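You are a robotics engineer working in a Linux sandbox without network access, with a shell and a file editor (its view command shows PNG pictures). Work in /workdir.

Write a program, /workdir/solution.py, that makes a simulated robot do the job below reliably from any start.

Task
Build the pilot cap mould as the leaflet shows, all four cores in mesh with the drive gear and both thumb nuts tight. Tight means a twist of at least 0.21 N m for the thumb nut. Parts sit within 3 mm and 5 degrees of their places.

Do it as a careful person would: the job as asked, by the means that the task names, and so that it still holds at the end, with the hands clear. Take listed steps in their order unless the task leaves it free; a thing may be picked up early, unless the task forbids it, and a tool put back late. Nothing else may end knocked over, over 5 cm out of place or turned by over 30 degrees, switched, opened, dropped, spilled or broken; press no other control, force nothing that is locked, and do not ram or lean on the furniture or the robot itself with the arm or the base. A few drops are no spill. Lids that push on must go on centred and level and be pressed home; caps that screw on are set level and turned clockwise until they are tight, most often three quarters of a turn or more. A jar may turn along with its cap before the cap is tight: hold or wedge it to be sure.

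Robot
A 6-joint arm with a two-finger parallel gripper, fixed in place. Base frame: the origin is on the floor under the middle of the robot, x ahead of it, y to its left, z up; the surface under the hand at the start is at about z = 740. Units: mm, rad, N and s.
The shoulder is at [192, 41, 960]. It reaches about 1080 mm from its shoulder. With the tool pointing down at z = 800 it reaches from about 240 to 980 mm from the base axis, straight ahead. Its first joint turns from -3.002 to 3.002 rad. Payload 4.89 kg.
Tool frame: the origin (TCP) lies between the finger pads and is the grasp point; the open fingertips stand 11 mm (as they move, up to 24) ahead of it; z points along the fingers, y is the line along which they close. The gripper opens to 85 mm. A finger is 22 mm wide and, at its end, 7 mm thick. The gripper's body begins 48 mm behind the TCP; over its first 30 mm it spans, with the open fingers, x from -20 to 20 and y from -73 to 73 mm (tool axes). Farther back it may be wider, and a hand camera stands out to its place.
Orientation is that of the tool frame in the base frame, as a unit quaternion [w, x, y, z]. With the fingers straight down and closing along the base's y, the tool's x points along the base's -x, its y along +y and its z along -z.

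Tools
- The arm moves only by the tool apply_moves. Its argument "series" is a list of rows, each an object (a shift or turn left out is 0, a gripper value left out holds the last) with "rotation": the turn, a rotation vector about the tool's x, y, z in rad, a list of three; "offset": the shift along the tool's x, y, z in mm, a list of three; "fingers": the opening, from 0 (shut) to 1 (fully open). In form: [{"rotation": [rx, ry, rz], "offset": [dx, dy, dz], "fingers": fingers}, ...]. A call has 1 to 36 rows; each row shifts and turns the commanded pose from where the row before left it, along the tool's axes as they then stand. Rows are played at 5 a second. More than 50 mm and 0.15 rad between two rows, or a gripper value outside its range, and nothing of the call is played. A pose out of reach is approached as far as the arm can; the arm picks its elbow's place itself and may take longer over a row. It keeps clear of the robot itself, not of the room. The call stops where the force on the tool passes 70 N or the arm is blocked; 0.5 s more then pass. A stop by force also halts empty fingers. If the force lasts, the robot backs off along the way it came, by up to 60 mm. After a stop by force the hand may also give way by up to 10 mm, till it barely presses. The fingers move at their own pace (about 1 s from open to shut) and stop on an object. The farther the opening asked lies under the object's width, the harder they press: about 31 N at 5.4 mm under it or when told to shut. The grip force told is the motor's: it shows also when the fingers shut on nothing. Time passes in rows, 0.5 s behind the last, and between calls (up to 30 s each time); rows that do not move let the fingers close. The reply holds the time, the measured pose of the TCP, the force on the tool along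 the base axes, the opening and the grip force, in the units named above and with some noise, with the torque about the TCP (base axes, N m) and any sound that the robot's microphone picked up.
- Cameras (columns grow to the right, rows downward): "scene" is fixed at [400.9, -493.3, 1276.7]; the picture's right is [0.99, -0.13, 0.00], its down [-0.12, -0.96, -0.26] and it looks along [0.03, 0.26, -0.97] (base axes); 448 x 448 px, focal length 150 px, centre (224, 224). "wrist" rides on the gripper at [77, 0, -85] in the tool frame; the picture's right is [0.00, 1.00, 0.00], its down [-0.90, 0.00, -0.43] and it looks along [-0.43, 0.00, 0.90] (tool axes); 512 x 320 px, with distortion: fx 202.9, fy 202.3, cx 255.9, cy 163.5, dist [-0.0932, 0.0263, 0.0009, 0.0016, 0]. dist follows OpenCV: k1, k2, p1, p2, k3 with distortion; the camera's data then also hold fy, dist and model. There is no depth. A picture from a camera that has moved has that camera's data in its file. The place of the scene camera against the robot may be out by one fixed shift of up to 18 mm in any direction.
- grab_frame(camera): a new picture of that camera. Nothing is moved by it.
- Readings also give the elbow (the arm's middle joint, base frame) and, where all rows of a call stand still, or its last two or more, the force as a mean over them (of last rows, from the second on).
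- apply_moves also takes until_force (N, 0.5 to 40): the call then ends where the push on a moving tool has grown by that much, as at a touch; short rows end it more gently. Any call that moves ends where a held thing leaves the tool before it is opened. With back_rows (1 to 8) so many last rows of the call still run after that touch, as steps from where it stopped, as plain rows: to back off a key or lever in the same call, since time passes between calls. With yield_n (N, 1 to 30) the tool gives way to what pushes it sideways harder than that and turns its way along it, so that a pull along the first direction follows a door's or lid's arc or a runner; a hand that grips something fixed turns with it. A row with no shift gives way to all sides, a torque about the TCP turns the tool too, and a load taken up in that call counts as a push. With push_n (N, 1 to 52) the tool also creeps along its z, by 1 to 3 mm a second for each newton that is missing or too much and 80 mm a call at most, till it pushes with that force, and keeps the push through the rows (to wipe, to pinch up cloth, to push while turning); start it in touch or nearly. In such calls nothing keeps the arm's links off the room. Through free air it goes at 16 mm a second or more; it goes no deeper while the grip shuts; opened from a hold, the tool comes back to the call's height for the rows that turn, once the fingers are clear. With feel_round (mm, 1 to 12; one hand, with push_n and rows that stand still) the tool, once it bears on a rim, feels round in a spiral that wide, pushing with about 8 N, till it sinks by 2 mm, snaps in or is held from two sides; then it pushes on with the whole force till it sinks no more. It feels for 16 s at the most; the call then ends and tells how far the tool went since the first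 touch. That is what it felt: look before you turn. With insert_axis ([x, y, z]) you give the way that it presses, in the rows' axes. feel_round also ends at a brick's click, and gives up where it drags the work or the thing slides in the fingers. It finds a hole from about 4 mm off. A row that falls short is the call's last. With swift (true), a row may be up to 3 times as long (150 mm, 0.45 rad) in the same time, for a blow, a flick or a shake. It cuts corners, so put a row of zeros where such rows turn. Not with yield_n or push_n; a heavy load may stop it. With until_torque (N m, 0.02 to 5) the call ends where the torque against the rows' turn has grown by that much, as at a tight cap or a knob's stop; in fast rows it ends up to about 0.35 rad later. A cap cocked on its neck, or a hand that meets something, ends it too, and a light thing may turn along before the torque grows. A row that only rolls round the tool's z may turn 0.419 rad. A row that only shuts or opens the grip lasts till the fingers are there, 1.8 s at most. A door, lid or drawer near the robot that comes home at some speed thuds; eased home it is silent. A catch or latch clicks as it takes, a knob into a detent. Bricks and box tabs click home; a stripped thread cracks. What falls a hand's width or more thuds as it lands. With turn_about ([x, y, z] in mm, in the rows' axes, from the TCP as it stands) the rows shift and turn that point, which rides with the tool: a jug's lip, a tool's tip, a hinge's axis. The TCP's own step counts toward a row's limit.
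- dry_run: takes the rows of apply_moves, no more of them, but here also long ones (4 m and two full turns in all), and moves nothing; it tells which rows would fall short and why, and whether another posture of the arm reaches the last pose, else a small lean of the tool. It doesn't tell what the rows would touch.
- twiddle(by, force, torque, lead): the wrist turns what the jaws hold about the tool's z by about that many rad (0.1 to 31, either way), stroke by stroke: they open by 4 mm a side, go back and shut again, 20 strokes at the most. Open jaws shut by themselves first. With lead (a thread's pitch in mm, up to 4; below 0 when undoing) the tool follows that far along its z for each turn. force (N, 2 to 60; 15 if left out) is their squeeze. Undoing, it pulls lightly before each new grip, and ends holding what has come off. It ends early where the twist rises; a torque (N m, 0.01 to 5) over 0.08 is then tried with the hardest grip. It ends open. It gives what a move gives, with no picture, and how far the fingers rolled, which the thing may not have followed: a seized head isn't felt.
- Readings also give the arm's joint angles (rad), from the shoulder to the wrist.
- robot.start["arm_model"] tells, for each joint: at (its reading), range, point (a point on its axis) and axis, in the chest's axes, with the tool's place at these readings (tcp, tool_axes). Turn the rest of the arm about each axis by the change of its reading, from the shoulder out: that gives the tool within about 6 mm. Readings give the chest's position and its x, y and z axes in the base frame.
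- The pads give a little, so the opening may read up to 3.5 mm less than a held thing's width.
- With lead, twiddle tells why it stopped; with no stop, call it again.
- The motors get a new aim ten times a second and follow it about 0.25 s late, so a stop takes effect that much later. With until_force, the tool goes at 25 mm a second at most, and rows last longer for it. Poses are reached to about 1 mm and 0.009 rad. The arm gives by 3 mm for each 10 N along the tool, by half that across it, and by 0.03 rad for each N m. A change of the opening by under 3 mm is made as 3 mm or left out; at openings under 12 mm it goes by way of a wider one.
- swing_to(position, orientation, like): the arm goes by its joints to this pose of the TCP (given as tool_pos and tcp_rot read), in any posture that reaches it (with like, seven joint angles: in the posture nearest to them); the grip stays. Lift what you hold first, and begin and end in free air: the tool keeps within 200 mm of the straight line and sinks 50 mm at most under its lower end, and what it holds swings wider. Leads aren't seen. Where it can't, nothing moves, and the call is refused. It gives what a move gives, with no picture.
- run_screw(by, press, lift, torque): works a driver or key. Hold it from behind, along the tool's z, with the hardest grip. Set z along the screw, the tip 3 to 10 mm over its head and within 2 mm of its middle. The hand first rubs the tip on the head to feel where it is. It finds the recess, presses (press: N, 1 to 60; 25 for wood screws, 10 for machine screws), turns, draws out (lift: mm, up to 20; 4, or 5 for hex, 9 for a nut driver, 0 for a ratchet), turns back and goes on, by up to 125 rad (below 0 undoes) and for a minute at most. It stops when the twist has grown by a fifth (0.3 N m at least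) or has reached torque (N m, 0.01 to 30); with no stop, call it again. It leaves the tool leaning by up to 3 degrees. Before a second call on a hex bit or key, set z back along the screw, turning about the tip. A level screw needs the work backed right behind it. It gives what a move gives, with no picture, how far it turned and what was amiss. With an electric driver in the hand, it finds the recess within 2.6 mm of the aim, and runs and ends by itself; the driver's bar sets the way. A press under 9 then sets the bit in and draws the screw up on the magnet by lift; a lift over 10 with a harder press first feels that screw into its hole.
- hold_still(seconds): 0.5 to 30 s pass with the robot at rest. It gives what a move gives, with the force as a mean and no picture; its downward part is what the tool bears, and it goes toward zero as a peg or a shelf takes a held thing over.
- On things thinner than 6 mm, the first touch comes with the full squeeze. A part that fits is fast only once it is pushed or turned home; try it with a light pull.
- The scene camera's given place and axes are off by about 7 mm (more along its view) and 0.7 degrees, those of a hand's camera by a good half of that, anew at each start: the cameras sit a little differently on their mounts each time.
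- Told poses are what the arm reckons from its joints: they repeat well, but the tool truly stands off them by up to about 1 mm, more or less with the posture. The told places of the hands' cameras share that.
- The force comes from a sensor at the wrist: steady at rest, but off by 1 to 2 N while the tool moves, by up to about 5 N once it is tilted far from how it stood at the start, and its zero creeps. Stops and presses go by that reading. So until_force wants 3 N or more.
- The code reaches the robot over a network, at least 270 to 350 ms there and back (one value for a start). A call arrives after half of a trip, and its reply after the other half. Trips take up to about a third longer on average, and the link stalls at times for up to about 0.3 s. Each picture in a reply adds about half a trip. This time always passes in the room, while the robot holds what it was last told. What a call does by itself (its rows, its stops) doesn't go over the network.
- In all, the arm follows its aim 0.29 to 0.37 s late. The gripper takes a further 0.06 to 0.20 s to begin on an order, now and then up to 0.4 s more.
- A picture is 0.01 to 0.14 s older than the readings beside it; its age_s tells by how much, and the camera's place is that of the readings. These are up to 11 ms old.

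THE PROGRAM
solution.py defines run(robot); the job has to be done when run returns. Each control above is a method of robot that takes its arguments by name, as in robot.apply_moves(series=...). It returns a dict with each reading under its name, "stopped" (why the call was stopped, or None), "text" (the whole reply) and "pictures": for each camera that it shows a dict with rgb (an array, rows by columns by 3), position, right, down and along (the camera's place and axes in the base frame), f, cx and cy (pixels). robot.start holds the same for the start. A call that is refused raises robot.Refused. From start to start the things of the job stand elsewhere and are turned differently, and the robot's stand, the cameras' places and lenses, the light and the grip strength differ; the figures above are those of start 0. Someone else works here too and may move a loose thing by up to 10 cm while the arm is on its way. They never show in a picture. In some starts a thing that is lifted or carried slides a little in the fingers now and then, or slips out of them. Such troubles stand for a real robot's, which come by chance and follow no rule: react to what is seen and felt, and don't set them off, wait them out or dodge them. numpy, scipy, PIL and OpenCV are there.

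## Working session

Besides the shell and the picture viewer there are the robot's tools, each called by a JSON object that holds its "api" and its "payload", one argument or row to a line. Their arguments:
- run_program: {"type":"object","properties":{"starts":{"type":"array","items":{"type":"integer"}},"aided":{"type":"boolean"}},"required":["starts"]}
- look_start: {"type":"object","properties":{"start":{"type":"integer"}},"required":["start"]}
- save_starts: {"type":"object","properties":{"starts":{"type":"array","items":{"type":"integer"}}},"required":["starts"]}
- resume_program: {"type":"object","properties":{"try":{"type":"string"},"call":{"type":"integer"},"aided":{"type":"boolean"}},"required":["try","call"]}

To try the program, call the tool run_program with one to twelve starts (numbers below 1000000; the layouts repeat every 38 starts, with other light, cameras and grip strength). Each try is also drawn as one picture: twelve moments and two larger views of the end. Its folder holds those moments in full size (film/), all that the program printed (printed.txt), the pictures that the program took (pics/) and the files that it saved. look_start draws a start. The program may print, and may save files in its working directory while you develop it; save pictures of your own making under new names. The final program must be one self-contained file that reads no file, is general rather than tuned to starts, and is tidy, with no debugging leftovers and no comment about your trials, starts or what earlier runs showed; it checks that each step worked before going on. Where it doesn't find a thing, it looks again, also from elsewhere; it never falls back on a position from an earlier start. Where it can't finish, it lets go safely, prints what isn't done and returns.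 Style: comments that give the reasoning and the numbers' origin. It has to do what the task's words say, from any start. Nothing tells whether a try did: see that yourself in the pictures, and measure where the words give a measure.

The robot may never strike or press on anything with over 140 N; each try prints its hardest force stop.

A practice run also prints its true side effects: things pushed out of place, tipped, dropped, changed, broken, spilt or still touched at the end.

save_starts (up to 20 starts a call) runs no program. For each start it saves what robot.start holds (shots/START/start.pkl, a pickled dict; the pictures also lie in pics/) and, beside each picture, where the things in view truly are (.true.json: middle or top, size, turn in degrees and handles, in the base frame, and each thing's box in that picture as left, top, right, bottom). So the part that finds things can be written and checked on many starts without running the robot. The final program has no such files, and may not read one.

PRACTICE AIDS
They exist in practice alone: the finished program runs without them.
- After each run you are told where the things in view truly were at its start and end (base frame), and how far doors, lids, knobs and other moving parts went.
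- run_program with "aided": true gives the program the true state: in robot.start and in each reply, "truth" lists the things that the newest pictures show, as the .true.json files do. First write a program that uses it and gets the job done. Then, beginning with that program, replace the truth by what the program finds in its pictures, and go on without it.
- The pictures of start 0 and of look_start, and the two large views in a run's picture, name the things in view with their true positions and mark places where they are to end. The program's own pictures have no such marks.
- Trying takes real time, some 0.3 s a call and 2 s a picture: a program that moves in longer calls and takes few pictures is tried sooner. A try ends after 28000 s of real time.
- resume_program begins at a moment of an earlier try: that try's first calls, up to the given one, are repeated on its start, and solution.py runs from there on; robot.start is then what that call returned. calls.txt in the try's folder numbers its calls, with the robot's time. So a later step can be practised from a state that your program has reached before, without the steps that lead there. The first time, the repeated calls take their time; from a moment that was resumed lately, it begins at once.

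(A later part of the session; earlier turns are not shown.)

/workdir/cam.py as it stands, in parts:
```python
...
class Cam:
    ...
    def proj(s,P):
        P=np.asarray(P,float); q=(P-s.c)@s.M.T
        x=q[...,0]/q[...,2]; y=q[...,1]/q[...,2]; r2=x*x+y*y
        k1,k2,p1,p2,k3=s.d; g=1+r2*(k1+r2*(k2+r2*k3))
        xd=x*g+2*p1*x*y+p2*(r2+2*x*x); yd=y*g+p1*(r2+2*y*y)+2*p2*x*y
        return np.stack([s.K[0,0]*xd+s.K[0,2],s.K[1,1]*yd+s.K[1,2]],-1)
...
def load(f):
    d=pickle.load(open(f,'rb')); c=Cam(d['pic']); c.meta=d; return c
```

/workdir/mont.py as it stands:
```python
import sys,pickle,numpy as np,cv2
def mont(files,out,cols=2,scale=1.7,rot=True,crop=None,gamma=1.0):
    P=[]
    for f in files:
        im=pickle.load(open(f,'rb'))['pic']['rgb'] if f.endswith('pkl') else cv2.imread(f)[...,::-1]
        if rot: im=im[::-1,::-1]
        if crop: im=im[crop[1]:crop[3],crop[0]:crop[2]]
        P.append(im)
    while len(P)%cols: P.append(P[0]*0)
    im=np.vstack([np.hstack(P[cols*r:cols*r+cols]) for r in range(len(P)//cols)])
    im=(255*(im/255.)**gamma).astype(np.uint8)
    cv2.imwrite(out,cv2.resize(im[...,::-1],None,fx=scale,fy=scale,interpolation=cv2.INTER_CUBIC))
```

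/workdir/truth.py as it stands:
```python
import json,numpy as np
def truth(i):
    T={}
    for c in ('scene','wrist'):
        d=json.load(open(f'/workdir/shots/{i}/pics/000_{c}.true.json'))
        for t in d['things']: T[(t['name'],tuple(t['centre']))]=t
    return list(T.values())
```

{"api": "run_program", "payload": {
  "starts": [1,2,9,13,14,17,19,21,23,29,31,37],
  "aided": true
}}

```text
start 1: the program ran to its end; ended at 51 s after 36 calls; force stops 0; side effects: none; picture: runs/007_start1/film.png
truly, at the start (base frame, mm): bronze bush middle [744.0, -220.0, 754.0], turned 25.0 degrees; geared core middle [569.0, -69.0, 780.0], turned -101.0 degrees; bronze bush middle [537.0, 155.0, 754.0], turned 158.0 degrees; geared core middle [501.0, 3.0, 780.0], turned -169.0 degrees; bronze bush middle [533.0, -135.0, 754.0], turned 9.0 degrees; geared core middle [514.0, 68.0, 780.0], turned -8.0 degrees; bronze bush middle [430.0, 121.0, 754.0], turned 78.0 degrees; geared core middle [817.0, 191.0, 780.0], turned -121.0 degrees; drive gear middle [450.0, -222.0, 753.0], turned -107.0 degrees; guide pillar middle [662.0, -2.0, 796.0], turned -97.0 degrees; guide pillar middle [725.0, -10.0, 796.0], turned -97.0 degrees; black spacer middle [491.0, -307.0, 759.0], turned -176.0 degrees; stripper plate middle [706.0, -473.0, 776.0], turned -100.0 degrees; thumb nut middle [523.0, -244.0, 748.0], turned -33.0 degrees; thumb nut middle [452.0, -506.0, 748.0], turned -75.0 degrees
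truly, at the end (base frame, mm): bronze bush middle [744.0, -220.0, 754.0], turned 25.0 degrees; geared core middle [569.0, -69.0, 780.0], turned -101.0 degrees; bronze bush middle [537.0, 155.0, 754.0], turned 158.0 degrees; geared core middle [501.0, 3.0, 780.0], turned -169.0 degrees; geared core middle [514.0, 68.0, 780.0], turned -8.0 degrees; bronze bush middle [430.0, 121.0, 754.0], turned 78.0 degrees; geared core middle [817.0, 191.0, 780.0], turned -121.0 degrees; drive gear middle [450.0, -222.0, 753.0], turned -107.0 degrees; guide pillar middle [662.0, -2.0, 796.0], turned -97.0 degrees; guide pillar middle [725.0, -10.0, 796.0], turned -97.0 degrees; stripper plate middle [706.0, -473.0, 776.0], turned -100.0 degrees; core holder middle [701.0, 54.0, 754.0], turned -97.0 degrees
True [-0.2 -0.4  0.2] [ 0.001 -0.     0.001  0.001 -0.002 -0.001]
True [-0.5  0.5  0. ] [ 0.     0.001 -0.     0.    -0.002  0.   ]
True [-0.3  0.2  0.3] [ 0.002  0.002 -0.002 -0.     0.001  0.002]
True [-0.5  0.3 -0.1] [ 0.001  0.001  0.002  0.001 -0.001  0.001]
True [-1.5 -0.2  0.8] [ 0.003  0.001 -0.     0.001 -0.     0.001]
True [-0.5 -0.2  0.9] [ 0.     0.001 -0.     0.001 -0.    -0.001]
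True [-0.6 -0.1  0.5] [ 0.     0.     0.     0.    -0.001  0.002]
True [-1.  -0.8  0.3] [ 0.001  0.001  0.001  0.    -0.001  0.001]
True [-0.8  0.   0.4] [-0.     0.001  0.     0.    -0.002  0.001]
True [-1.1 -0.3  0.4] [ 0.001 -0.001 -0.001  0.001 -0.     0.001]
True [-0.7 -0.6  0.2] [ 0.001 -0.     0.     0.001 -0.001  0.003]
True [-0.  -0.3 -0.3] [0.001 0.    0.    0.    0.    0.   ]
True [-0.5  0.2  0. ] [ 0.    -0.     0.001  0.001  0.     0.002]
True [-1.3 -0.2 -0.2] [ 0.001  0.    -0.002 -0.003 -0.001  0.   ]
True [-0.9  0.2  0.2] [ 0.001  0.003 -0.004 -0.003  0.     0.001]
True [-0.7 -0.2 -0.3] [ 0.001 -0.    -0.001 -0.002 -0.002  0.001]
True [-1.3 -0.7  0.3] [-0.    -0.     0.001  0.002 -0.001 -0.   ]
True [-1.7 -0.5  0.4] [ 0.     0.     0.     0.    -0.     0.002]

start 2: the program ran to its end; ended at 49 s after 36 calls; force stops 0; side effects: none; picture: runs/007_start2/film.png
truly, at the start (base frame, mm): bronze bush middle [451.0, 13.0, 754.0], turned 25.0 degrees; geared core middle [757.0, -167.0, 780.0], turned 81.0 degrees; bronze bush middle [398.0, -86.0, 754.0], turned 36.0 degrees; geared core middle [537.0, 156.0, 780.0], turned 115.0 degrees; bronze bush middle [547.0, 65.0, 754.0], turned -66.0 degrees; geared core middle [727.0, 126.0, 783.0], turned 98.0 degrees; bronze bush middle [452.0, -205.0, 754.0], turned 6.0 degrees; geared core middle [693.0, -150.0, 780.0], turned 81.0 degrees; drive gear middle [357.0, -648.0, 753.0], turned -111.0 degrees; guide pillar middle [636.0, -6.0, 796.0], turned -84.0 degrees; black spacer middle [412.0, -322.0, 759.0], turned -35.0 degrees; guide pillar middle [699.0, 1.0, 796.0], turned -84.0 degrees; black spacer middle [398.0, -457.0, 759.0], turned 25.0 degrees; stripper plate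 middle [678.0, -655.0, 771.0], turned 65.0 degrees; thumb nut middle [715.0, -403.0, 748.0], turned -103.0 degrees; thumb nut middle [496.0, -544.0, 748.0], turned -37.0 degrees
truly, at the end (base frame, mm): bronze bush middle [451.0, 13.0, 754.0], turned 25.0 degrees; geared core middle [757.0, -167.0, 780.0], turned 81.0 degrees; bronze bush middle [398.0, -86.0, 754.0], turned 36.0 degrees; geared core middle [537.0, 156.0, 780.0], turned 115.0 degrees; bronze bush middle [547.0, 65.0, 754.0], turned -66.0 degrees; geared core middle [727.0, 126.0, 783.0], turned 98.0 degrees; bronze bush middle [452.0, -205.0, 754.0], turned 6.0 degrees; geared core middle [693.0, -150.0, 780.0], turned 81.0 degrees; drive gear middle [357.0, -648.0, 753.0], turned -111.0 degrees; guide pillar middle [636.0, -6.0, 796.0], turned -84.0 degrees; black spacer middle [412.0, -322.0, 759.0], turned -35.0 degrees; guide pillar middle [699.0, 1.0, 796.0], turned -84.0 degrees; stripper plate middle [678.0, -655.0, 771.0], turned 65.0 degrees; core holder middle [661.0, 57.0, 754.0], turned -84.0 degrees
True [-0.2  0.6  0.3] [ 0.002 -0.001  0.002 -0.    -0.001  0.002]
True [0.1 0.1 0.4] [ 0.002  0.001 -0.001  0.002  0.002  0.002]
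True [-0.1  0.7  0.3] [ 0.003  0.001 -0.001 -0.001  0.002  0.001]
True [-0.7  0.1  0. ] [ 0.001 -0.     0.001  0.001 -0.     0.001]
True [-0.3 -0.1  0.1] [ 0.002 -0.001  0.001  0.002  0.001  0.001]
True [-0.2  0.3  0.2] [ 0.001  0.001 -0.001 -0.002 -0.     0.001]
True [-0.  -0.5  0.5] [ 0.001  0.    -0.002 -0.001  0.     0.002]
True [-0.4 -1.   0.3] [0.    0.    0.001 0.001 0.    0.   ]
True [-0.3 -0.3  0.3] [ 0.001  0.002 -0.     0.001 -0.     0.001]
True [-0.8 -1.2  0.5] [ 0.001  0.001  0.001  0.001 -0.     0.001]
True [-0.6 -0.4  0.2] [ 0.001  0.     0.     0.001 -0.002 -0.001]
True [-0.4 -0.2 -0.2] [ 0.001  0.    -0.    -0.    -0.001  0.   ]
True [-0.1 -0.5  0.7] [ 0.001  0.002 -0.004 -0.005 -0.001  0.001]
True [-0.8 -0.1  0.2] [-0.001  0.001 -0.    -0.001 -0.002  0.   ]
True [-1.   0.2  0.6] [-0.    -0.     0.001  0.002  0.002  0.001]
True [-0.9 -0.1  0.1] [ 0.001  0.002 -0.001 -0.001 -0.     0.001]
True [-0.5 -0.4  0.2] [ 0.001  0.    -0.001  0.     0.001  0.001]
True [-0.8 -0.3 -0.4] [ 0.     0.001 -0.001 -0.001 -0.001  0.001]

start 9: the program ran to its end; ended at 49 s after 36 calls; force stops 0; side effects: none; picture: runs/007_start9/film.png
truly, at the start (base frame, mm): bronze bush middle [636.0, 189.0, 754.0], turned 70.0 degrees; geared core middle [491.0, 142.0, 780.0], turned 4.0 degrees; bronze bush middle [563.0, -153.0, 754.0], turned -103.0 degrees; geared core middle [418.0, -127.0, 780.0], turned -110.0 degrees; bronze bush middle [961.0, -43.0, 754.0], turned -108.0 degrees; geared core middle [709.0, -65.0, 758.0], turned -6.0 degrees; bronze bush middle [900.0, -6.0, 754.0], turned 171.0 degrees; geared core middle [643.0, -108.0, 780.0], turned -178.0 degrees; drive gear middle [572.0, -521.0, 753.0], turned -26.0 degrees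; guide pillar middle [763.0, -35.0, 796.0], turned -87.0 degrees; black spacer middle [496.0, -610.0, 759.0], turned -176.0 degrees; guide pillar middle [827.0, -32.0, 796.0], turned -87.0 degrees; stripper plate middle [799.0, -699.0, 774.0], turned 147.0 degrees; thumb nut middle [646.0, -601.0, 748.0], turned -119.0 degrees; thumb nut middle [685.0, -518.0, 748.0], turned -73.0 degrees
truly, at the end (base frame, mm): bronze bush middle [636.0, 189.0, 754.0], turned 70.0 degrees; geared core middle [491.0, 142.0, 780.0], turned 4.0 degrees; bronze bush middle [563.0, -153.0, 754.0], turned -103.0 degrees; geared core middle [418.0, -127.0, 780.0], turned -110.0 degrees; bronze bush middle [961.0, -43.0, 754.0], turned -108.0 degrees; geared core middle [709.0, -65.0, 758.0], turned -6.0 degrees; bronze bush middle [900.0, -6.0, 754.0], turned 171.0 degrees; geared core middle [643.0, -108.0, 780.0], turned -178.0 degrees; drive gear middle [572.0, -521.0, 753.0], turned -26.0 degrees; guide pillar middle [763.0, -35.0, 796.0], turned -87.0 degrees; guide pillar middle [827.0, -32.0, 796.0], turned -87.0 degrees; stripper plate middle [799.0, -699.0, 774.0], turned 147.0 degrees; core holder middle [792.0, 27.0, 754.0], turned -87.0 degrees
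True [ 0.1  0.1 -0.3] [ 0.001  0.001  0.001  0.001 -0.001  0.001]
True [ 0.7  0.6 -0.9] [ 0.001  0.001  0.001  0.002 -0.     0.001]
True [0.1 0.4 0. ] [ 0.     0.    -0.     0.001  0.     0.002]
True [ 0.5  0.3 -0.5] [ 0.002  0.002 -0.001  0.    -0.     0.003]
True [-0.1  0.2  0.1] [ 0.002 -0.    -0.     0.002  0.001  0.002]
True [ 0.7 -0.5  0. ] [ 0.001  0.002 -0.002  0.     0.002  0.001]
True [ 0.7 -0.3  0.1] [0.001 0.    0.001 0.002 0.    0.001]
True [ 0.4 -0.2  0.1] [ 0.001  0.001  0.001  0.001 -0.     0.001]
True [-0.1 -0.8 -0.2] [-0.001  0.001 -0.    -0.    -0.     0.002]
True [-0.6 -0.8 -0.4] [ 0.    -0.001 -0.001  0.001 -0.001  0.001]
True [-1.1 -0.2 -0.3] [ 0.001 -0.001  0.001  0.    -0.    -0.   ]
True [-0.6  0.2 -0.7] [ 0.     0.001 -0.002 -0.002 -0.001  0.001]
True [-0.1 -0.  -0.5] [ 0.001 -0.    -0.     0.    -0.     0.001]
True [-0.7 -0.7  0.2] [ 0.     0.002 -0.003 -0.002  0.    -0.   ]
True [-0.4 -0.4 -0.3] [ 0.001  0.     0.001  0.001 -0.001  0.002]
True [-0.1 -0.3 -0.4] [ 0.002  0.001 -0.002 -0.001 -0.    -0.001]
True [-0.2 -0.5  0.3] [ 0.001  0.    -0.003 -0.001  0.    -0.   ]
True [-0.3 -1.   0.6] [ 0.001  0.001 -0.002 -0.001 -0.     0.001]

start 13: the program ran to its end; ended at 46 s after 36 calls; force stops 0; side effects: none; picture: runs/007_start13/film.png
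truly, at the start (base frame, mm): bronze bush middle [643.0, 235.0, 754.0], turned -27.0 degrees; geared core middle [638.0, 24.0, 780.0], turned -110.0 degrees; bronze bush middle [956.0, 74.0, 754.0], turned -27.0 degrees; geared core middle [612.0, -115.0, 780.0], turned -110.0 degrees; bronze bush middle [573.0, 169.0, 754.0], turned 158.0 degrees; geared core middle [742.0, 67.0, 780.0], turned -84.0 degrees; bronze bush middle [913.0, 0.0, 754.0], turned 13.0 degrees; geared core middle [798.0, 305.0, 780.0], turned 40.0 degrees; drive gear middle [892.0, -149.0, 753.0], turned 121.0 degrees; guide pillar middle [800.0, 87.0, 796.0], turned -94.0 degrees; black spacer middle [952.0, -276.0, 759.0], turned -174.0 degrees; guide pillar middle [863.0, 83.0, 796.0], turned -94.0 degrees; stripper plate middle [607.0, -455.0, 766.0], turned 139.0 degrees; thumb nut middle [888.0, -285.0, 748.0], turned 86.0 degrees; thumb nut middle [625.0, -369.0, 749.0], turned -98.0 degrees
truly, at the end (base frame, mm): bronze bush middle [643.0, 235.0, 754.0], turned -27.0 degrees; geared core middle [638.0, 24.0, 780.0], turned -110.0 degrees; bronze bush middle [956.0, 74.0, 754.0], turned -27.0 degrees; geared core middle [612.0, -115.0, 780.0], turned -110.0 degrees; bronze bush middle [573.0, 169.0, 754.0], turned 158.0 degrees; geared core middle [742.0, 67.0, 780.0], turned -84.0 degrees; bronze bush middle [913.0, 0.0, 754.0], turned 13.0 degrees; geared core middle [798.0, 305.0, 780.0], turned 40.0 degrees; drive gear middle [892.0, -149.0, 753.0], turned 121.0 degrees; guide pillar middle [800.0, 87.0, 796.0], turned -94.0 degrees; black spacer middle [952.0, -276.0, 759.0], turned -174.0 degrees; guide pillar middle [863.0, 83.0, 796.0], turned -94.0 degrees; stripper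 plate middle [607.0, -455.0, 766.0], turned 139.0 degrees; thumb nut middle [888.0, -285.0, 748.0], turned 86.0 degrees; core holder middle [836.0, 145.0, 754.0], turned -94.0 degrees
True [-0.1 -0.  -0.2] [0.002 0.    0.001 0.002 0.001 0.003]
True [ 0.2 -0.  -0.5] [ 0.    -0.     0.001  0.    -0.002 -0.001]
True [ 0.2 -0.  -0.5] [-0.    -0.     0.001  0.001 -0.001  0.002]
True [-0.5  0.2 -0.6] [ 0.002  0.     0.001  0.001 -0.001  0.002]
True [-0.4  0.4 -0.5] [ 0.002  0.003 -0.     0.001  0.002  0.003]
True [-0.8  0.  -0.4] [-0.     0.001  0.001  0.    -0.     0.   ]
True [-0.4 -0.2  0. ] [ 0.001  0.002 -0.001 -0.002 -0.     0.001]
True [ 0.  -0.2 -0.1] [ 0.     0.     0.     0.001 -0.     0.001]
True [-0.5 -0.6 -0.1] [0.    0.    0.    0.    0.001 0.   ]
True [-0.6 -0.4 -0.3] [ 0.001 -0.     0.     0.     0.     0.001]
True [-0.6 -0.8 -0.1] [ 0.002 -0.     0.001  0.001  0.002  0.002]
True [ 0.1 -0.6  0. ] [ 0.001  0.     0.001  0.001 -0.001  0.001]
True [-0.  -0.  -0.1] [ 0.     0.001 -0.    -0.    -0.002 -0.001]
True [-0.2 -0.2 -0.6] [0.001 0.001 0.001 0.001 0.001 0.003]
True [-0.5 -0.5 -0.3] [ 0.001  0.001 -0.002 -0.002 -0.002  0.   ]
True [-0.2 -0.1 -0.5] [ 0.002  0.001 -0.003 -0.001 -0.     0.001]
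True [-0.5 -0.4  0. ] [ 0.001  0.001 -0.001  0.001  0.001  0.   ]
True [-1.1 -0.4 -0.7] [ 0.     0.    -0.001 -0.    -0.001  0.   ]

start 14: the program ran to its end; ended at 51 s after 36 calls; force stops 0; side effects: none; picture: runs/007_start14/film.png
truly, at the start (base frame, mm): bronze bush middle [587.0, -46.0, 754.0], turned -76.0 degrees; geared core middle [525.0, -15.0, 780.0], turned 40.0 degrees; bronze bush middle [631.0, 121.0, 754.0], turned -30.0 degrees; geared core middle [745.0, -308.0, 780.0], turned 17.0 degrees; bronze bush middle [427.0, -343.0, 754.0], turned -115.0 degrees; geared core middle [755.0, -234.0, 780.0], turned 116.0 degrees; bronze bush middle [747.0, 108.0, 754.0], turned 97.0 degrees; geared core middle [898.0, -156.0, 759.0], turned -79.0 degrees; drive gear middle [456.0, -634.0, 753.0], turned 113.0 degrees; guide pillar middle [689.0, -137.0, 796.0], turned -86.0 degrees; black spacer middle [744.0, -440.0, 759.0], turned 58.0 degrees; guide pillar middle [753.0, -132.0, 796.0], turned -86.0 degrees; black spacer middle [546.0, -535.0, 759.0], turned -164.0 degrees; stripper plate middle [680.0, -747.0, 773.0], turned -149.0 degrees; thumb nut middle [734.0, -547.0, 748.0], turned -179.0 degrees; thumb nut middle [429.0, -498.0, 748.0], turned 69.0 degrees
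truly, at the end (base frame, mm): bronze bush middle [587.0, -46.0, 754.0], turned -76.0 degrees; geared core middle [525.0, -15.0, 780.0], turned 40.0 degrees; bronze bush middle [631.0, 121.0, 754.0], turned -30.0 degrees; geared core middle [745.0, -308.0, 780.0], turned 17.0 degrees; bronze bush middle [427.0, -343.0, 754.0], turned -115.0 degrees; geared core middle [755.0, -234.0, 780.0], turned 116.0 degrees; bronze bush middle [747.0, 108.0, 754.0], turned 97.0 degrees; geared core middle [898.0, -156.0, 759.0], turned -79.0 degrees; drive gear middle [456.0, -634.0, 753.0], turned 113.0 degrees; guide pillar middle [689.0, -137.0, 796.0], turned -86.0 degrees; black spacer middle [744.0, -440.0, 759.0], turned 58.0 degrees; guide pillar middle [753.0, -132.0, 796.0], turned -86.0 degrees; black spacer middle [546.0, -535.0, 759.0], turned -164.0 degrees; stripper plate middle [680.0, -747.0, 773.0], turned -149.0 degrees; thumb nut middle [734.0, -547.0, 748.0], turned -179.0 degrees; thumb nut middle [429.0, -498.0, 748.0], turned 69.0 degrees
True [-0.3 -0.   0. ] [ 0.002 -0.     0.    -0.     0.001  0.002]
True [-0.1  0.2 -1. ] [ 0.002  0.001 -0.     0.     0.001  0.002]
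True [-0.6 -0.2 -0.2] [ 0.003  0.001 -0.001  0.002  0.001  0.001]
True [-0.5  0.1 -0.3] [ 0.002 -0.     0.     0.     0.001  0.003]
True [-0.6  0.1 -0.3] [ 0.001  0.001  0.    -0.    -0.     0.002]
True [-0.3 -0.6 -0.5] [ 0.001 -0.    -0.001 -0.002 -0.    -0.   ]
True [-0.2 -1.  -0.3] [ 0.     0.     0.     0.     0.    -0.001]
True [-0.3 -1.  -0.2] [ 0.001  0.002  0.    -0.    -0.     0.001]
True [-0.4 -0.5 -0.3] [ 0.001  0.001 -0.    -0.    -0.001 -0.001]
True [-1.  -1.1 -0.3] [-0.     0.001 -0.001 -0.001 -0.001 -0.002]
True [-1.2 -0.6 -0.4] [ 0.001  0.001 -0.001  0.    -0.     0.   ]
True [-0.8 -0.4 -0.3] [ 0.001 -0.    -0.001  0.001 -0.001 -0.001]
True [-1.  -0.6 -0.6] [ 0.    -0.001  0.002  0.002 -0.001  0.   ]
True [-1.7 -0.6 -0.8] [ 0.    -0.001  0.001  0.002 -0.001 -0.   ]
True [-0.5 -0.9 -0.6] [ 0.002  0.     0.001  0.002 -0.     0.001]
True [-0.8 -0.7 -0.3] [ 0.001  0.001 -0.001 -0.001 -0.001  0.001]
True [-0.7 -2.2 -0.8] [-0.     0.     0.001  0.003 -0.001 -0.   ]
True [-0.6 -1.9 -0.5] [ 0.001  0.001 -0.002 -0.     0.001 -0.   ]

start 17: the program ran to its end; ended at 48 s after 36 calls; force stops 0; side effects: none; picture: runs/007_start17/film.png
truly, at the start (base frame, mm): bronze bush middle [523.0, 119.0, 754.0], turned 133.0 degrees; geared core middle [615.0, -79.0, 780.0], turned -134.0 degrees; bronze bush middle [460.0, -109.0, 754.0], turned 172.0 degrees; geared core middle [483.0, -285.0, 780.0], turned 123.0 degrees; bronze bush middle [800.0, -362.0, 754.0], turned 167.0 degrees; geared core middle [780.0, -342.0, 759.0], turned -121.0 degrees; bronze bush middle [696.0, 111.0, 754.0], turned -56.0 degrees; geared core middle [783.0, -239.0, 780.0], turned 164.0 degrees; drive gear middle [759.0, -449.0, 753.0], turned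 72.0 degrees; guide pillar middle [695.0, -110.0, 796.0], turned -97.0 degrees; black spacer middle [423.0, -603.0, 759.0], turned 9.0 degrees; guide pillar middle [758.0, -118.0, 796.0], turned -97.0 degrees; black spacer middle [592.0, -842.0, 759.0], turned 109.0 degrees; stripper plate middle [684.0, -645.0, 776.0], turned 135.0 degrees; thumb nut middle [469.0, -361.0, 748.0], turned -174.0 degrees; core holder middle [734.0, -55.0, 754.0], turned -97.0 degrees
truly, at the end (base frame, mm): bronze bush middle [523.0, 119.0, 754.0], turned 133.0 degrees; geared core middle [615.0, -79.0, 780.0], turned -134.0 degrees; bronze bush middle [460.0, -109.0, 754.0], turned 172.0 degrees; geared core middle [483.0, -285.0, 780.0], turned 123.0 degrees; bronze bush middle [800.0, -362.0, 754.0], turned 167.0 degrees; geared core middle [780.0, -342.0, 759.0], turned -121.0 degrees; bronze bush middle [696.0, 111.0, 754.0], turned -56.0 degrees; geared core middle [783.0, -239.0, 780.0], turned 164.0 degrees; drive gear middle [759.0, -449.0, 753.0], turned 72.0 degrees; guide pillar middle [695.0, -110.0, 796.0], turned -97.0 degrees; black spacer middle [423.0, -603.0, 759.0], turned 9.0 degrees; guide pillar middle [758.0, -118.0, 796.0], turned -97.0 degrees; black spacer middle [592.0, -842.0, 759.0], turned 109.0 degrees; stripper plate middle [684.0, -645.0, 776.0], turned 135.0 degrees; thumb nut middle [469.0, -361.0, 748.0], turned -174.0 degrees; core holder middle [734.0, -55.0, 754.0], turned -97.0 degrees
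True [ 0.3 -0.3 -0.1] [ 0.002  0.    -0.    -0.001 -0.001  0.002]
True [ 0.8 -0.5  0.1] [ 0.001  0.    -0.001  0.001 -0.001  0.001]
True [ 0.3  0.4 -0.4] [ 0.002 -0.     0.001  0.002  0.001  0.   ]
True [ 0.2  0.2 -0.6] [ 0.001  0.001  0.     0.001 -0.     0.002]
True [-0.4 -1.  -0.9] [ 0.001  0.002 -0.    -0.001 -0.    -0.002]
True [-0.1 -0.4 -0.4] [ 0.001  0.001  0.001  0.001 -0.    -0.   ]
True [ 0.1 -0.3 -0.1] [ 0.001  0.001 -0.001 -0.001 -0.     0.001]
True [ 0.2 -0.4 -0.1] [ 0.001 -0.    -0.003 -0.002  0.001  0.001]
True [-0.1 -0.9 -0.1] [ 0.001 -0.001  0.002  0.003  0.002  0.001]
True [ 0.  -1.2  0. ] [ 0.     0.001 -0.002 -0.002  0.001  0.001]
True [-0.4 -1.   0.2] [ 0.001 -0.001  0.001  0.001 -0.001  0.003]
True [ 0.4 -0.9  0.4] [-0.     0.001 -0.003 -0.004  0.    -0.   ]
True [ 0.4 -0.5  0.3] [ 0.001  0.002  0.    -0.001 -0.002  0.002]
True [ 0.2 -0.4  0.6] [-0.001 -0.    -0.001 -0.001 -0.001  0.001]
True [-0.3 -0.2  0.5] [ 0.    -0.002  0.001  0.001 -0.     0.001]
True [-0.2 -0.4 -0.2] [ 0.001  0.001 -0.002 -0.001 -0.001  0.   ]
True [-0.2 -0.1 -0.3] [ 0.002  0.    -0.     0.     0.     0.   ]
True [-0.7 -0.7 -0.4] [0.001 0.    0.001 0.002 0.001 0.002]

start 19: the program ran to its end; ended at 47 s after 36 calls; force stops 0; side effects: none; picture: runs/007_start19/film.png
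truly, at the start (base frame, mm): bronze bush middle [565.0, -103.0, 754.0], turned 57.0 degrees; geared core middle [683.0, 130.0, 780.0], turned 161.0 degrees; bronze bush middle [849.0, -176.0, 754.0], turned 159.0 degrees; geared core middle [729.0, -125.0, 780.0], turned 5.0 degrees; bronze bush middle [639.0, -113.0, 754.0], turned 96.0 degrees; geared core middle [487.0, -1.0, 780.0], turned 127.0 degrees; bronze bush middle [579.0, -179.0, 754.0], turned 25.0 degrees; geared core middle [589.0, 161.0, 780.0], turned 160.0 degrees; drive gear middle [596.0, -394.0, 753.0], turned 81.0 degrees; guide pillar middle [823.0, -75.0, 796.0], turned -83.0 degrees; black spacer middle [696.0, -652.0, 759.0], turned -159.0 degrees; guide pillar middle [886.0, -68.0, 796.0], turned -83.0 degrees; black spacer middle [549.0, -490.0, 759.0], turned 130.0 degrees; stripper plate middle [874.0, -639.0, 776.0], turned 153.0 degrees; thumb nut middle [611.0, -582.0, 748.0], turned 48.0 degrees; thumb nut middle [802.0, -722.0, 748.0], turned 30.0 degrees
truly, at the end (base frame, mm): bronze bush middle [565.0, -103.0, 754.0], turned 57.0 degrees; geared core middle [683.0, 130.0, 780.0], turned 161.0 degrees; bronze bush middle [849.0, -176.0, 754.0], turned 159.0 degrees; geared core middle [729.0, -125.0, 780.0], turned 5.0 degrees; bronze bush middle [639.0, -113.0, 754.0], turned 96.0 degrees; geared core middle [487.0, -1.0, 780.0], turned 127.0 degrees; bronze bush middle [579.0, -179.0, 754.0], turned 25.0 degrees; geared core middle [589.0, 161.0, 780.0], turned 160.0 degrees; drive gear middle [596.0, -394.0, 753.0], turned 81.0 degrees; guide pillar middle [823.0, -75.0, 796.0], turned -83.0 degrees; guide pillar middle [886.0, -68.0, 796.0], turned -83.0 degrees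; stripper plate middle [874.0, -639.0, 776.0], turned 153.0 degrees; core holder middle [848.0, -12.0, 754.0], turned -83.0 degrees
True [-0.1 -0.   0.7] [ 0.001  0.    -0.     0.001 -0.001  0.001]
True [-0.3  0.1  0.3] [ 0.    -0.     0.     0.001 -0.002  0.   ]
True [-0.3 -0.   0.3] [ 0.002  0.    -0.001  0.    -0.     0.001]
True [-0.   0.1  0.2] [0.002 0.    0.    0.002 0.001 0.003]
True [-0.2  0.1  0.4] [ 0.001  0.001  0.001  0.002 -0.     0.001]
True [-0.6  0.2  0.4] [ 0.001 -0.     0.002  0.002 -0.     0.   ]
True [-0.1 -0.5  0.1] [ 0.001  0.    -0.001  0.001  0.     0.001]
True [-0.3 -0.6  0.7] [ 0.001  0.001 -0.    -0.002 -0.     0.001]
True [-0.1 -0.7  0.6] [ 0.    -0.    -0.001 -0.    -0.     0.001]
True [-0.4 -0.8  0.4] [ 0.001 -0.    -0.     0.001 -0.001  0.002]
True [-0.7 -0.2  0.4] [ 0.     0.    -0.     0.001 -0.     0.001]
True [-0.3 -1.   0.4] [ 0.001 -0.     0.001  0.    -0.     0.002]
True [-0.3 -0.5 -0.2] [-0.    -0.001  0.001 -0.    -0.     0.002]
True [-0.4 -0.5  0.8] [-0.    -0.001  0.001  0.002 -0.001 -0.   ]
True [-0.5 -0.2  0. ] [ 0.    -0.001  0.001  0.001 -0.     0.002]
True [-0.5 -0.4  0.4] [ 0.001  0.     0.001  0.001 -0.001 -0.001]
True [-0.4 -0.8  0.3] [-0.    -0.     0.    -0.    -0.001  0.001]
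True [-0.9 -1.1  0.8] [ 0.002 -0.    -0.001 -0.001  0.001  0.001]

start 21: the program ran to its end; ended at 52 s after 36 calls; force stops 0; side effects: none; picture: runs/007_start21/film.png
truly, at the start (base frame, mm): bronze bush middle [517.0, 111.0, 754.0], turned -59.0 degrees; geared core middle [400.0, -56.0, 780.0], turned -121.0 degrees; bronze bush middle [778.0, 27.0, 754.0], turned 164.0 degrees; geared core middle [716.0, -262.0, 780.0], turned 66.0 degrees; bronze bush middle [736.0, 134.0, 754.0], turned 56.0 degrees; geared core middle [519.0, -28.0, 783.0], turned 77.0 degrees; bronze bush middle [396.0, -337.0, 754.0], turned 167.0 degrees; geared core middle [408.0, -311.0, 759.0], turned -104.0 degrees; guide pillar middle [605.0, -153.0, 796.0], turned -70.0 degrees; black spacer middle [732.0, -422.0, 759.0], turned -48.0 degrees; guide pillar middle [665.0, -131.0, 796.0], turned -70.0 degrees; black spacer middle [701.0, -542.0, 759.0], turned -150.0 degrees; stripper plate middle [721.0, -684.0, 776.0], turned -98.0 degrees; thumb nut middle [709.0, -336.0, 748.0], turned 175.0 degrees; core holder middle [615.0, -85.0, 754.0], turned -70.0 degrees
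truly, at the end (base frame, mm): bronze bush middle [517.0, 111.0, 754.0], turned -59.0 degrees; geared core middle [400.0, -56.0, 780.0], turned -121.0 degrees; bronze bush middle [778.0, 27.0, 754.0], turned 164.0 degrees; geared core middle [716.0, -262.0, 780.0], turned 66.0 degrees; bronze bush middle [736.0, 134.0, 754.0], turned 56.0 degrees; geared core middle [519.0, -28.0, 783.0], turned 77.0 degrees; geared core middle [408.0, -311.0, 759.0], turned -104.0 degrees; guide pillar middle [665.0, -131.0, 796.0], turned -70.0 degrees; stripper plate middle [721.0, -684.0, 776.0], turned -98.0 degrees
True [ 0.  -0.  -0.3] [ 0.002  0.001 -0.001 -0.002  0.001  0.002]
True [-0.1  0.7 -0.2] [ 0.002 -0.001 -0.     0.001  0.     0.003]
True [ 0.2  0.4 -0.2] [ 0.002  0.002 -0.001 -0.001  0.001  0.002]
True [-0.8  0.   0.2] [ 0.002  0.    -0.    -0.    -0.001  0.001]
True [-0.3 -0.3  0.1] [0.003 0.    0.001 0.001 0.001 0.   ]
True [-0.4 -0.1  0.4] [ 0.    -0.     0.    -0.     0.002  0.003]
True [-0.3 -0.3  0.2] [-0.     0.001  0.    -0.    -0.     0.   ]
True [-0.4 -0.9  0. ] [-0.    -0.     0.001  0.001 -0.     0.002]
True [-0.3 -0.3 -0.1] [ 0.     0.    -0.     0.     0.     0.001]
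True [-0.8 -1.  -0.2] [ 0.001  0.001 -0.001  0.001  0.002  0.002]
True [-0.6 -0.1 -0.3] [ 0.001 -0.    -0.     0.001 -0.001  0.   ]
True [-0.6 -0.7 -0.7] [ 0.001  0.001 -0.001 -0.     0.002  0.002]
True [-0.6 -0.4  0.2] [-0.001 -0.001 -0.     0.    -0.003 -0.   ]
True [-0.8 -0.3 -0.7] [ 0.001  0.002 -0.003 -0.002  0.001  0.001]
True [-1.3 -0.4 -0.1] [ 0.001 -0.001 -0.    -0.    -0.001  0.001]
True [-0.8 -0.5 -0.5] [-0.     0.     0.002  0.003 -0.001 -0.001]
True [-0.7 -1.   0.3] [-0.     0.    -0.002 -0.002  0.001 -0.   ]
True [-0.7 -1.   0.1] [ 0.001  0.002 -0.004 -0.004  0.001  0.002]

start 23: the program ran to its end; ended at 48 s after 36 calls; force stops 0; side effects: none; picture: runs/007_start23/film.png
truly, at the start (base frame, mm): bronze bush middle [860.0, -124.0, 754.0], turned -33.0 degrees; geared core middle [494.0, -50.0, 780.0], turned 132.0 degrees; bronze bush middle [566.0, 82.0, 754.0], turned 123.0 degrees; geared core middle [486.0, -131.0, 780.0], turned -152.0 degrees; bronze bush middle [424.0, -281.0, 754.0], turned 34.0 degrees; geared core middle [771.0, -322.0, 780.0], turned 128.0 degrees; bronze bush middle [501.0, -338.0, 754.0], turned -153.0 degrees; geared core middle [753.0, -247.0, 780.0], turned -117.0 degrees; drive gear middle [562.0, -625.0, 753.0], turned 179.0 degrees; guide pillar middle [698.0, -150.0, 796.0], turned -100.0 degrees; black spacer middle [497.0, -453.0, 759.0], turned 161.0 degrees; guide pillar middle [761.0, -161.0, 796.0], turned -100.0 degrees; black spacer middle [798.0, -430.0, 759.0], turned -24.0 degrees; stripper plate middle [733.0, -658.0, 776.0], turned 95.0 degrees; thumb nut middle [612.0, -813.0, 748.0], turned 148.0 degrees; thumb nut middle [718.0, -820.0, 748.0], turned 66.0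 degrees
truly, at the end (base frame, mm): bronze bush middle [860.0, -124.0, 754.0], turned -33.0 degrees; geared core middle [494.0, -50.0, 780.0], turned 132.0 degrees; bronze bush middle [566.0, 82.0, 754.0], turned 123.0 degrees; geared core middle [486.0, -131.0, 780.0], turned -152.0 degrees; bronze bush middle [424.0, -281.0, 754.0], turned 34.0 degrees; geared core middle [771.0, -322.0, 780.0], turned 128.0 degrees; bronze bush middle [501.0, -338.0, 754.0], turned -153.0 degrees; geared core middle [753.0, -247.0, 780.0], turned -117.0 degrees; drive gear middle [562.0, -625.0, 753.0], turned 179.0 degrees; guide pillar middle [698.0, -150.0, 796.0], turned -100.0 degrees; black spacer middle [497.0, -453.0, 759.0], turned 161.0 degrees; guide pillar middle [761.0, -161.0, 796.0], turned -100.0 degrees; black spacer middle [798.0, -430.0, 759.0], turned -24.0 degrees; stripper plate middle [733.0, -658.0, 776.0], turned 95.0 degrees; thumb nut middle [612.0, -813.0, 748.0], turned 148.0 degrees; thumb nut middle [718.0, -820.0, 748.0], turned 66.0 degrees
True [-1.2  0.8  1.2] [ 0.002  0.001 -0.001  0.001  0.001  0.001]
True [-0.4  0.8  1.1] [ 0.002  0.001 -0.     0.001 -0.001  0.   ]
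True [-0.8  0.3  0.6] [ 0.001 -0.     0.001  0.002 -0.001  0.001]
True [0.2 0.3 0.6] [ 0.002  0.001 -0.001 -0.     0.001  0.003]
True [0.2 0.5 0.4] [ 0.002  0.    -0.001  0.001 -0.     0.002]
True [ 0.2 -0.7 -0.2] [-0.     0.001 -0.001 -0.002 -0.    -0.   ]
True [-0.1 -1.1  0. ] [ 0.001 -0.001 -0.    -0.     0.001  0.001]
True [-0.5 -0.7  0.3] [-0.    -0.001  0.002  0.001 -0.001  0.001]
True [-0.9 -0.8  0.2] [-0.     0.     0.001  0.002 -0.001 -0.   ]
True [-1.3 -0.8  0.2] [ 0.001 -0.001  0.001  0.001  0.    -0.001]
True [-1.4 -0.3  0.9] [ 0.001  0.001 -0.001  0.001  0.     0.003]
True [-1.5 -0.4  0.5] [ 0.002  0.002 -0.002 -0.002  0.     0.001]
True [-1.3 -0.3  0.9] [ 0.002 -0.001  0.002  0.001  0.001  0.   ]
True [-1.5 -0.3  0.3] [ 0.002 -0.001  0.003  0.003 -0.002  0.001]
True [-1.1 -0.6 -0.1] [ 0.001  0.    -0.002 -0.001  0.001  0.002]
True [-1.  -0.4 -0.1] [ 0.002 -0.001  0.002  0.002  0.    -0.001]
True [-0.6 -0.9 -0.4] [ 0.001  0.    -0.001  0.001  0.001  0.001]
True [-0.4 -1.3 -0.3] [ 0.     0.002 -0.002 -0.002 -0.    -0.001]

start 29: the program ran to its end; ended at 52 s after 36 calls; force stops 0; side effects: none; picture: runs/007_start29/film.png
truly, at the start (base frame, mm): bronze bush middle [382.0, 2.0, 754.0], turned 29.0 degrees; geared core middle [718.0, -222.0, 759.0], turned -27.0 degrees; bronze bush middle [388.0, -337.0, 754.0], turned -34.0 degrees; geared core middle [506.0, -124.0, 780.0], turned -98.0 degrees; bronze bush middle [739.0, -249.0, 754.0], turned -42.0 degrees; geared core middle [416.0, -105.0, 780.0], turned -127.0 degrees; bronze bush middle [506.0, -26.0, 754.0], turned 161.0 degrees; geared core middle [553.0, -181.0, 758.0], turned 5.0 degrees; drive gear middle [470.0, -769.0, 753.0], turned 138.0 degrees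; guide pillar middle [650.0, -118.0, 796.0], turned -90.0 degrees; black spacer middle [446.0, -470.0, 759.0], turned -110.0 degrees; guide pillar middle [714.0, -118.0, 796.0], turned -90.0 degrees; black spacer middle [446.0, -526.0, 759.0], turned -17.0 degrees; stripper plate middle [738.0, -769.0, 773.0], turned -162.0 degrees; thumb nut middle [553.0, -530.0, 748.0], turned -54.0 degrees; thumb nut middle [604.0, -621.0, 748.0], turned -126.0 degrees
truly, at the end (base frame, mm): bronze bush middle [382.0, 2.0, 754.0], turned 29.0 degrees; geared core middle [718.0, -222.0, 759.0], turned -27.0 degrees; bronze bush middle [388.0, -337.0, 754.0], turned -34.0 degrees; geared core middle [506.0, -124.0, 780.0], turned -98.0 degrees; bronze bush middle [739.0, -249.0, 754.0], turned -42.0 degrees; geared core middle [416.0, -105.0, 780.0], turned -127.0 degrees; bronze bush middle [506.0, -26.0, 754.0], turned 161.0 degrees; geared core middle [553.0, -181.0, 758.0], turned 5.0 degrees; drive gear middle [470.0, -769.0, 753.0], turned 138.0 degrees; guide pillar middle [650.0, -118.0, 796.0], turned -90.0 degrees; black spacer middle [446.0, -470.0, 759.0], turned -110.0 degrees; guide pillar middle [714.0, -118.0, 796.0], turned -90.0 degrees; black spacer middle [446.0, -526.0, 759.0], turned -17.0 degrees; stripper plate middle [738.0, -769.0, 773.0], turned -162.0 degrees; thumb nut middle [553.0, -530.0, 748.0], turned -54.0 degrees; thumb nut middle [604.0, -621.0, 748.0], turned -126.0 degrees
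True [ 0.   0.3 -0.3] [0.002 0.001 0.001 0.    0.001 0.002]
True [-0.2  0.1 -0.4] [ 0.001  0.001  0.    -0.    -0.001 -0.001]
True [-0.3  0.3 -0.7] [0.001 0.    0.001 0.002 0.001 0.001]
True [-0.2 -0.1  0.1] [ 0.001  0.    -0.001  0.    -0.002  0.003]
True [-0.6 -0.2  0.1] [ 0.    -0.    -0.    -0.001 -0.    -0.   ]
True [ 0.   0.4 -0.2] [ 0.002 -0.    -0.001 -0.001 -0.     0.003]
True [-0.  -0.5 -0.1] [ 0.001 -0.    -0.     0.001 -0.     0.002]
True [-0.3 -0.4 -0.2] [ 0.     0.001 -0.     0.    -0.002  0.   ]
True [-0.6 -0.7 -0.4] [ 0.001 -0.    -0.     0.001 -0.     0.001]
True [-1.5 -0.3 -0.4] [ 0.    -0.     0.001  0.001 -0.003 -0.001]
True [-1.3 -0.7 -0.4] [ 0.001  0.     0.     0.    -0.     0.002]
True [-0.4 -0.3 -1. ] [ 0.    -0.     0.    -0.001  0.001 -0.   ]
True [-0.5 -0.1 -0.8] [-0.001  0.001 -0.     0.    -0.003 -0.001]
True [-0.6 -0.4 -0.3] [-0.     0.    -0.002 -0.001 -0.001 -0.001]
True [-0.8  0.1 -0.9] [ 0.001  0.     0.001  0.    -0.001  0.002]
True [-0.6 -0.6 -0.7] [ 0.001  0.003 -0.003 -0.001  0.001  0.001]
True [-0.8 -0.3 -0.7] [ 0.002  0.001 -0.    -0.     0.001  0.002]
True [-0.9 -0.7 -0.7] [-0.    -0.001  0.002  0.001 -0.     0.001]

start 31: the program ran to its end; ended at 48 s after 36 calls; force stops 0; side effects: none; picture: runs/007_start31/film.png
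truly, at the start (base frame, mm): bronze bush middle [680.0, -405.0, 754.0], turned -165.0 degrees; geared core middle [728.0, -327.0, 759.0], turned 84.0 degrees; bronze bush middle [507.0, -95.0, 754.0], turned 87.0 degrees; geared core middle [847.0, -107.0, 780.0], turned 160.0 degrees; bronze bush middle [429.0, -342.0, 754.0], turned 2.0 degrees; geared core middle [538.0, 47.0, 780.0], turned 58.0 degrees; bronze bush middle [886.0, -193.0, 754.0], turned 148.0 degrees; geared core middle [616.0, -238.0, 772.0], turned 22.0 degrees; drive gear middle [750.0, -433.0, 753.0], turned 72.0 degrees; guide pillar middle [598.0, -190.0, 796.0], turned -89.0 degrees; black spacer middle [481.0, -642.0, 759.0], turned 84.0 degrees; guide pillar middle [662.0, -188.0, 796.0], turned -89.0 degrees; black spacer middle [373.0, -805.0, 759.0], turned 92.0 degrees; stripper plate middle [684.0, -805.0, 776.0], turned 77.0 degrees; thumb nut middle [393.0, -690.0, 748.0], turned 159.0 degrees; thumb nut middle [531.0, -842.0, 748.0], turned 163.0 degrees
truly, at the end (base frame, mm): bronze bush middle [680.0, -405.0, 754.0], turned -165.0 degrees; geared core middle [728.0, -327.0, 759.0], turned 84.0 degrees; bronze bush middle [507.0, -95.0, 754.0], turned 87.0 degrees; geared core middle [847.0, -107.0, 780.0], turned 160.0 degrees; bronze bush middle [429.0, -342.0, 754.0], turned 2.0 degrees; geared core middle [538.0, 47.0, 780.0], turned 58.0 degrees; bronze bush middle [886.0, -193.0, 754.0], turned 148.0 degrees; geared core middle [616.0, -238.0, 772.0], turned 22.0 degrees; drive gear middle [750.0, -433.0, 753.0], turned 72.0 degrees; guide pillar middle [598.0, -190.0, 796.0], turned -89.0 degrees; black spacer middle [481.0, -642.0, 759.0], turned 84.0 degrees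; guide pillar middle [662.0, -188.0, 796.0], turned -89.0 degrees; black spacer middle [373.0, -805.0, 759.0], turned 92.0 degrees; stripper plate middle [684.0, -805.0, 776.0], turned 77.0 degrees; thumb nut middle [393.0, -690.0, 748.0], turned 159.0 degrees; thumb nut middle [531.0, -842.0, 748.0], turned 163.0 degrees
True [-0.3  0.1 -0.5] [ 0.     0.001 -0.001  0.001  0.001  0.001]
True [ 0.3  0.1 -0.2] [ 0.001 -0.    -0.    -0.    -0.001 -0.001]
True [-0.5 -0.3 -0.6] [ 0.     0.     0.001  0.001 -0.001  0.   ]
True [-0.7 -0.5  0.2] [ 0.001 -0.     0.002 -0.001 -0.001  0.001]
True [-0.3 -0.2 -0.3] [ 0.002  0.001  0.001  0.    -0.     0.002]
True [ 0.  -0.3  0.1] [-0.001  0.001 -0.001 -0.    -0.001 -0.   ]
True [-0.5 -0.4  0.1] [ 0.001 -0.     0.001  0.001 -0.     0.002]
True [-0.1 -0.4  0.3] [-0.    -0.001  0.001  0.001 -0.001  0.001]
True [-0.5 -0.7  0.3] [-0.    -0.001 -0.001 -0.001 -0.     0.001]
True [-0.1 -0.6  0.1] [ 0.001  0.001 -0.    -0.    -0.     0.001]
True [-0.9 -1.  -0.3] [ 0.     0.001 -0.001  0.    -0.001  0.   ]
True [-0.3 -0.2 -0.4] [ 0.001  0.001 -0.002 -0.002  0.001  0.001]
True [ 0.3 -0.1 -0.1] [ 0.001  0.    -0.001 -0.001  0.     0.   ]
True [-1.  -0.6 -0.2] [ 0.001 -0.     0.002  0.001 -0.001  0.   ]
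True [-0.6 -0.3 -0.5] [ 0.001 -0.001  0.004  0.003 -0.    -0.   ]
True [-0.4 -0.3  0. ] [ 0.001 -0.001  0.001 -0.001  0.001  0.   ]
True [-0.3 -0.5 -0.1] [ 0.     0.     0.002  0.002 -0.001  0.   ]
True [-0.9 -1.   0.1] [ 0.001  0.    -0.     0.001 -0.     0.002]

start 37: the program ran to its end; ended at 49 s after 36 calls; force stops 0; side effects: none; picture: runs/007_start37/film.png
truly, at the start (base frame, mm): geared core middle [586.0, 96.0, 780.0], turned -52.0 degrees; bronze bush middle [402.0, -165.0, 754.0], turned 179.0 degrees; geared core middle [708.0, -232.0, 780.0], turned -42.0 degrees; bronze bush middle [448.0, -256.0, 754.0], turned 39.0 degrees; geared core middle [678.0, 82.0, 780.0], turned -158.0 degrees; geared core middle [705.0, -309.0, 780.0], turned 96.0 degrees; drive gear middle [440.0, -539.0, 753.0], turned 53.0 degrees; guide pillar middle [633.0, -125.0, 796.0], turned -90.0 degrees; black spacer middle [678.0, -477.0, 759.0], turned -116.0 degrees; guide pillar middle [697.0, -125.0, 796.0], turned -90.0 degrees; black spacer middle [393.0, -343.0, 759.0], turned 121.0 degrees; stripper plate middle [559.0, -754.0, 775.0], turned 165.0 degrees; thumb nut middle [635.0, -588.0, 748.0], turned 99.0 degrees
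truly, at the end (base frame, mm): geared core middle [586.0, 96.0, 780.0], turned -52.0 degrees; geared core middle [708.0, -232.0, 780.0], turned -42.0 degrees; geared core middle [678.0, 82.0, 780.0], turned -158.0 degrees; bronze bush middle [816.0, 34.0, 754.0], turned -151.0 degrees; geared core middle [705.0, -309.0, 780.0], turned 96.0 degrees; drive gear middle [440.0, -539.0, 753.0], turned 53.0 degrees; guide pillar middle [633.0, -125.0, 796.0], turned -90.0 degrees; guide pillar middle [697.0, -125.0, 796.0], turned -90.0 degrees; stripper plate middle [559.0, -754.0, 775.0], turned 165.0 degrees
True [ 0.2 -0.2 -0.1] [ 0.001  0.002 -0.001 -0.001  0.     0.004]
True [-0.2  0.4 -0.2] [ 0.002  0.001 -0.001 -0.001 -0.001  0.002]
True [-0.5 -0.1  0. ] [ 0.001  0.001 -0.    -0.    -0.     0.001]
True [-0.2 -0.1 -0.6] [ 0.004  0.002 -0.001  0.001  0.002  0.003]
True [-0.7 -0.1 -0.6] [ 0.002 -0.     0.001  0.002  0.001  0.002]
True [-0.5 -0.2 -0.8] [ 0.001  0.002 -0.002 -0.001  0.001  0.001]
True [-0.2 -0.1 -0.3] [ 0.    -0.     0.    -0.    -0.001  0.   ]
True [-0.7 -1.  -0.3] [ 0.001  0.    -0.001 -0.    -0.001  0.001]
True [-0.5 -0.4 -0.5] [ 0.001  0.001 -0.001 -0.     0.001  0.001]
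True [-0.5 -0.8 -0.4] [ 0.001  0.001 -0.     0.     0.001  0.003]
True [-1.1 -0.8 -0.1] [ 0.002  0.001 -0.001 -0.001  0.003  0.   ]
True [-0.3  0.3 -0.7] [ 0.     0.001 -0.    -0.    -0.001 -0.   ]
True [-0.6 -0.  -0.1] [ 0.     0.001 -0.001 -0.002 -0.001  0.001]
True [-0.7  0.2 -0.5] [ 0.001  0.001 -0.001 -0.002  0.001  0.001]
True [-0.6  0.  -0.3] [ 0.001 -0.     0.     0.001  0.     0.   ]
True [-0.9  0.1 -0.6] [ 0.001  0.001 -0.002 -0.002  0.     0.001]
True [-1.1 -0.1 -0.5] [ 0.001 -0.     0.001  0.001 -0.001  0.002]
True [-1.2 -0.7 -0.3] [ 0.     0.    -0.001 -0.    -0.001 -0.001]
```

```bash
ls /workdir/runs
```

```text
002_start1
004_start0
005_start0
006_start0
007_start1
007_start13
007_start14
007_start17
007_start19
007_start2
007_start21
007_start23
007_start29
007_start31
007_start37
007_start9
```

```bash
cd /workdir
cat > mosaic.py <<'E'
from cam import *
def fingermask(c):
    m=np.ones(c.rgb.shape[:2],np.uint8)
    for s in (1,-1):
        P=np.array([[256+s*62,190],[256+s*90,190],[256+s*180,245],[256+s*260,290],[256+s*260,330],[256,330],[256,295],[256+s*62,295]])
        cv2.fillPoly(m,[P.astype(np.int32)],0)
    return m
def mosaic(shots,z=745,res=2.0,x=(200,1200),y=(-1050,500)):
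    X,Y=np.meshgrid(np.arange(x[1],x[0],-res),np.arange(y[1],y[0],-res),indexing='ij')
    P=np.stack([X,Y,np.full_like(X,z)],-1); out=np.zeros(X.shape+(3,),np.uint8); best=np.zeros(X.shape)
    for s in shots:
        c=Cam(s['pic']); uv=c.proj(P).astype(np.float32); d=P-c.c; n=np.linalg.norm(d,axis=-1)
        ok=cv2.remap(fingermask(c),uv[...,0],uv[...,1],cv2.INTER_NEAREST)*((d@c.M[2])/n>0.5)
        w=ok*(-d[...,2]/n)**3/n
        im=cv2.remap(c.rgb,uv[...,0],uv[...,1],cv2.INTER_CUBIC)
        out[w>best]=im[w>best]; best=np.maximum(best,w)
    return out
E
python3 - <<'E'
from mosaic import *
M=[]
for i in (1, 2, 9, 13, 14, 17, 19, 21, 23, 29, 31, 37):
    m=mosaic(pickle.load(open(f'runs/007_start{i}/shots.pkl','rb')),res=2.4); cv2.putText(m,str(i),(5,20),0,0.7,(255,0,0),2); M.append(m)
cv2.imwrite('v/a.png',np.vstack([np.hstack(M[3*r:3*r+3]) for r in range(4)])[...,::-1])
E
```

```text
(no output)
```

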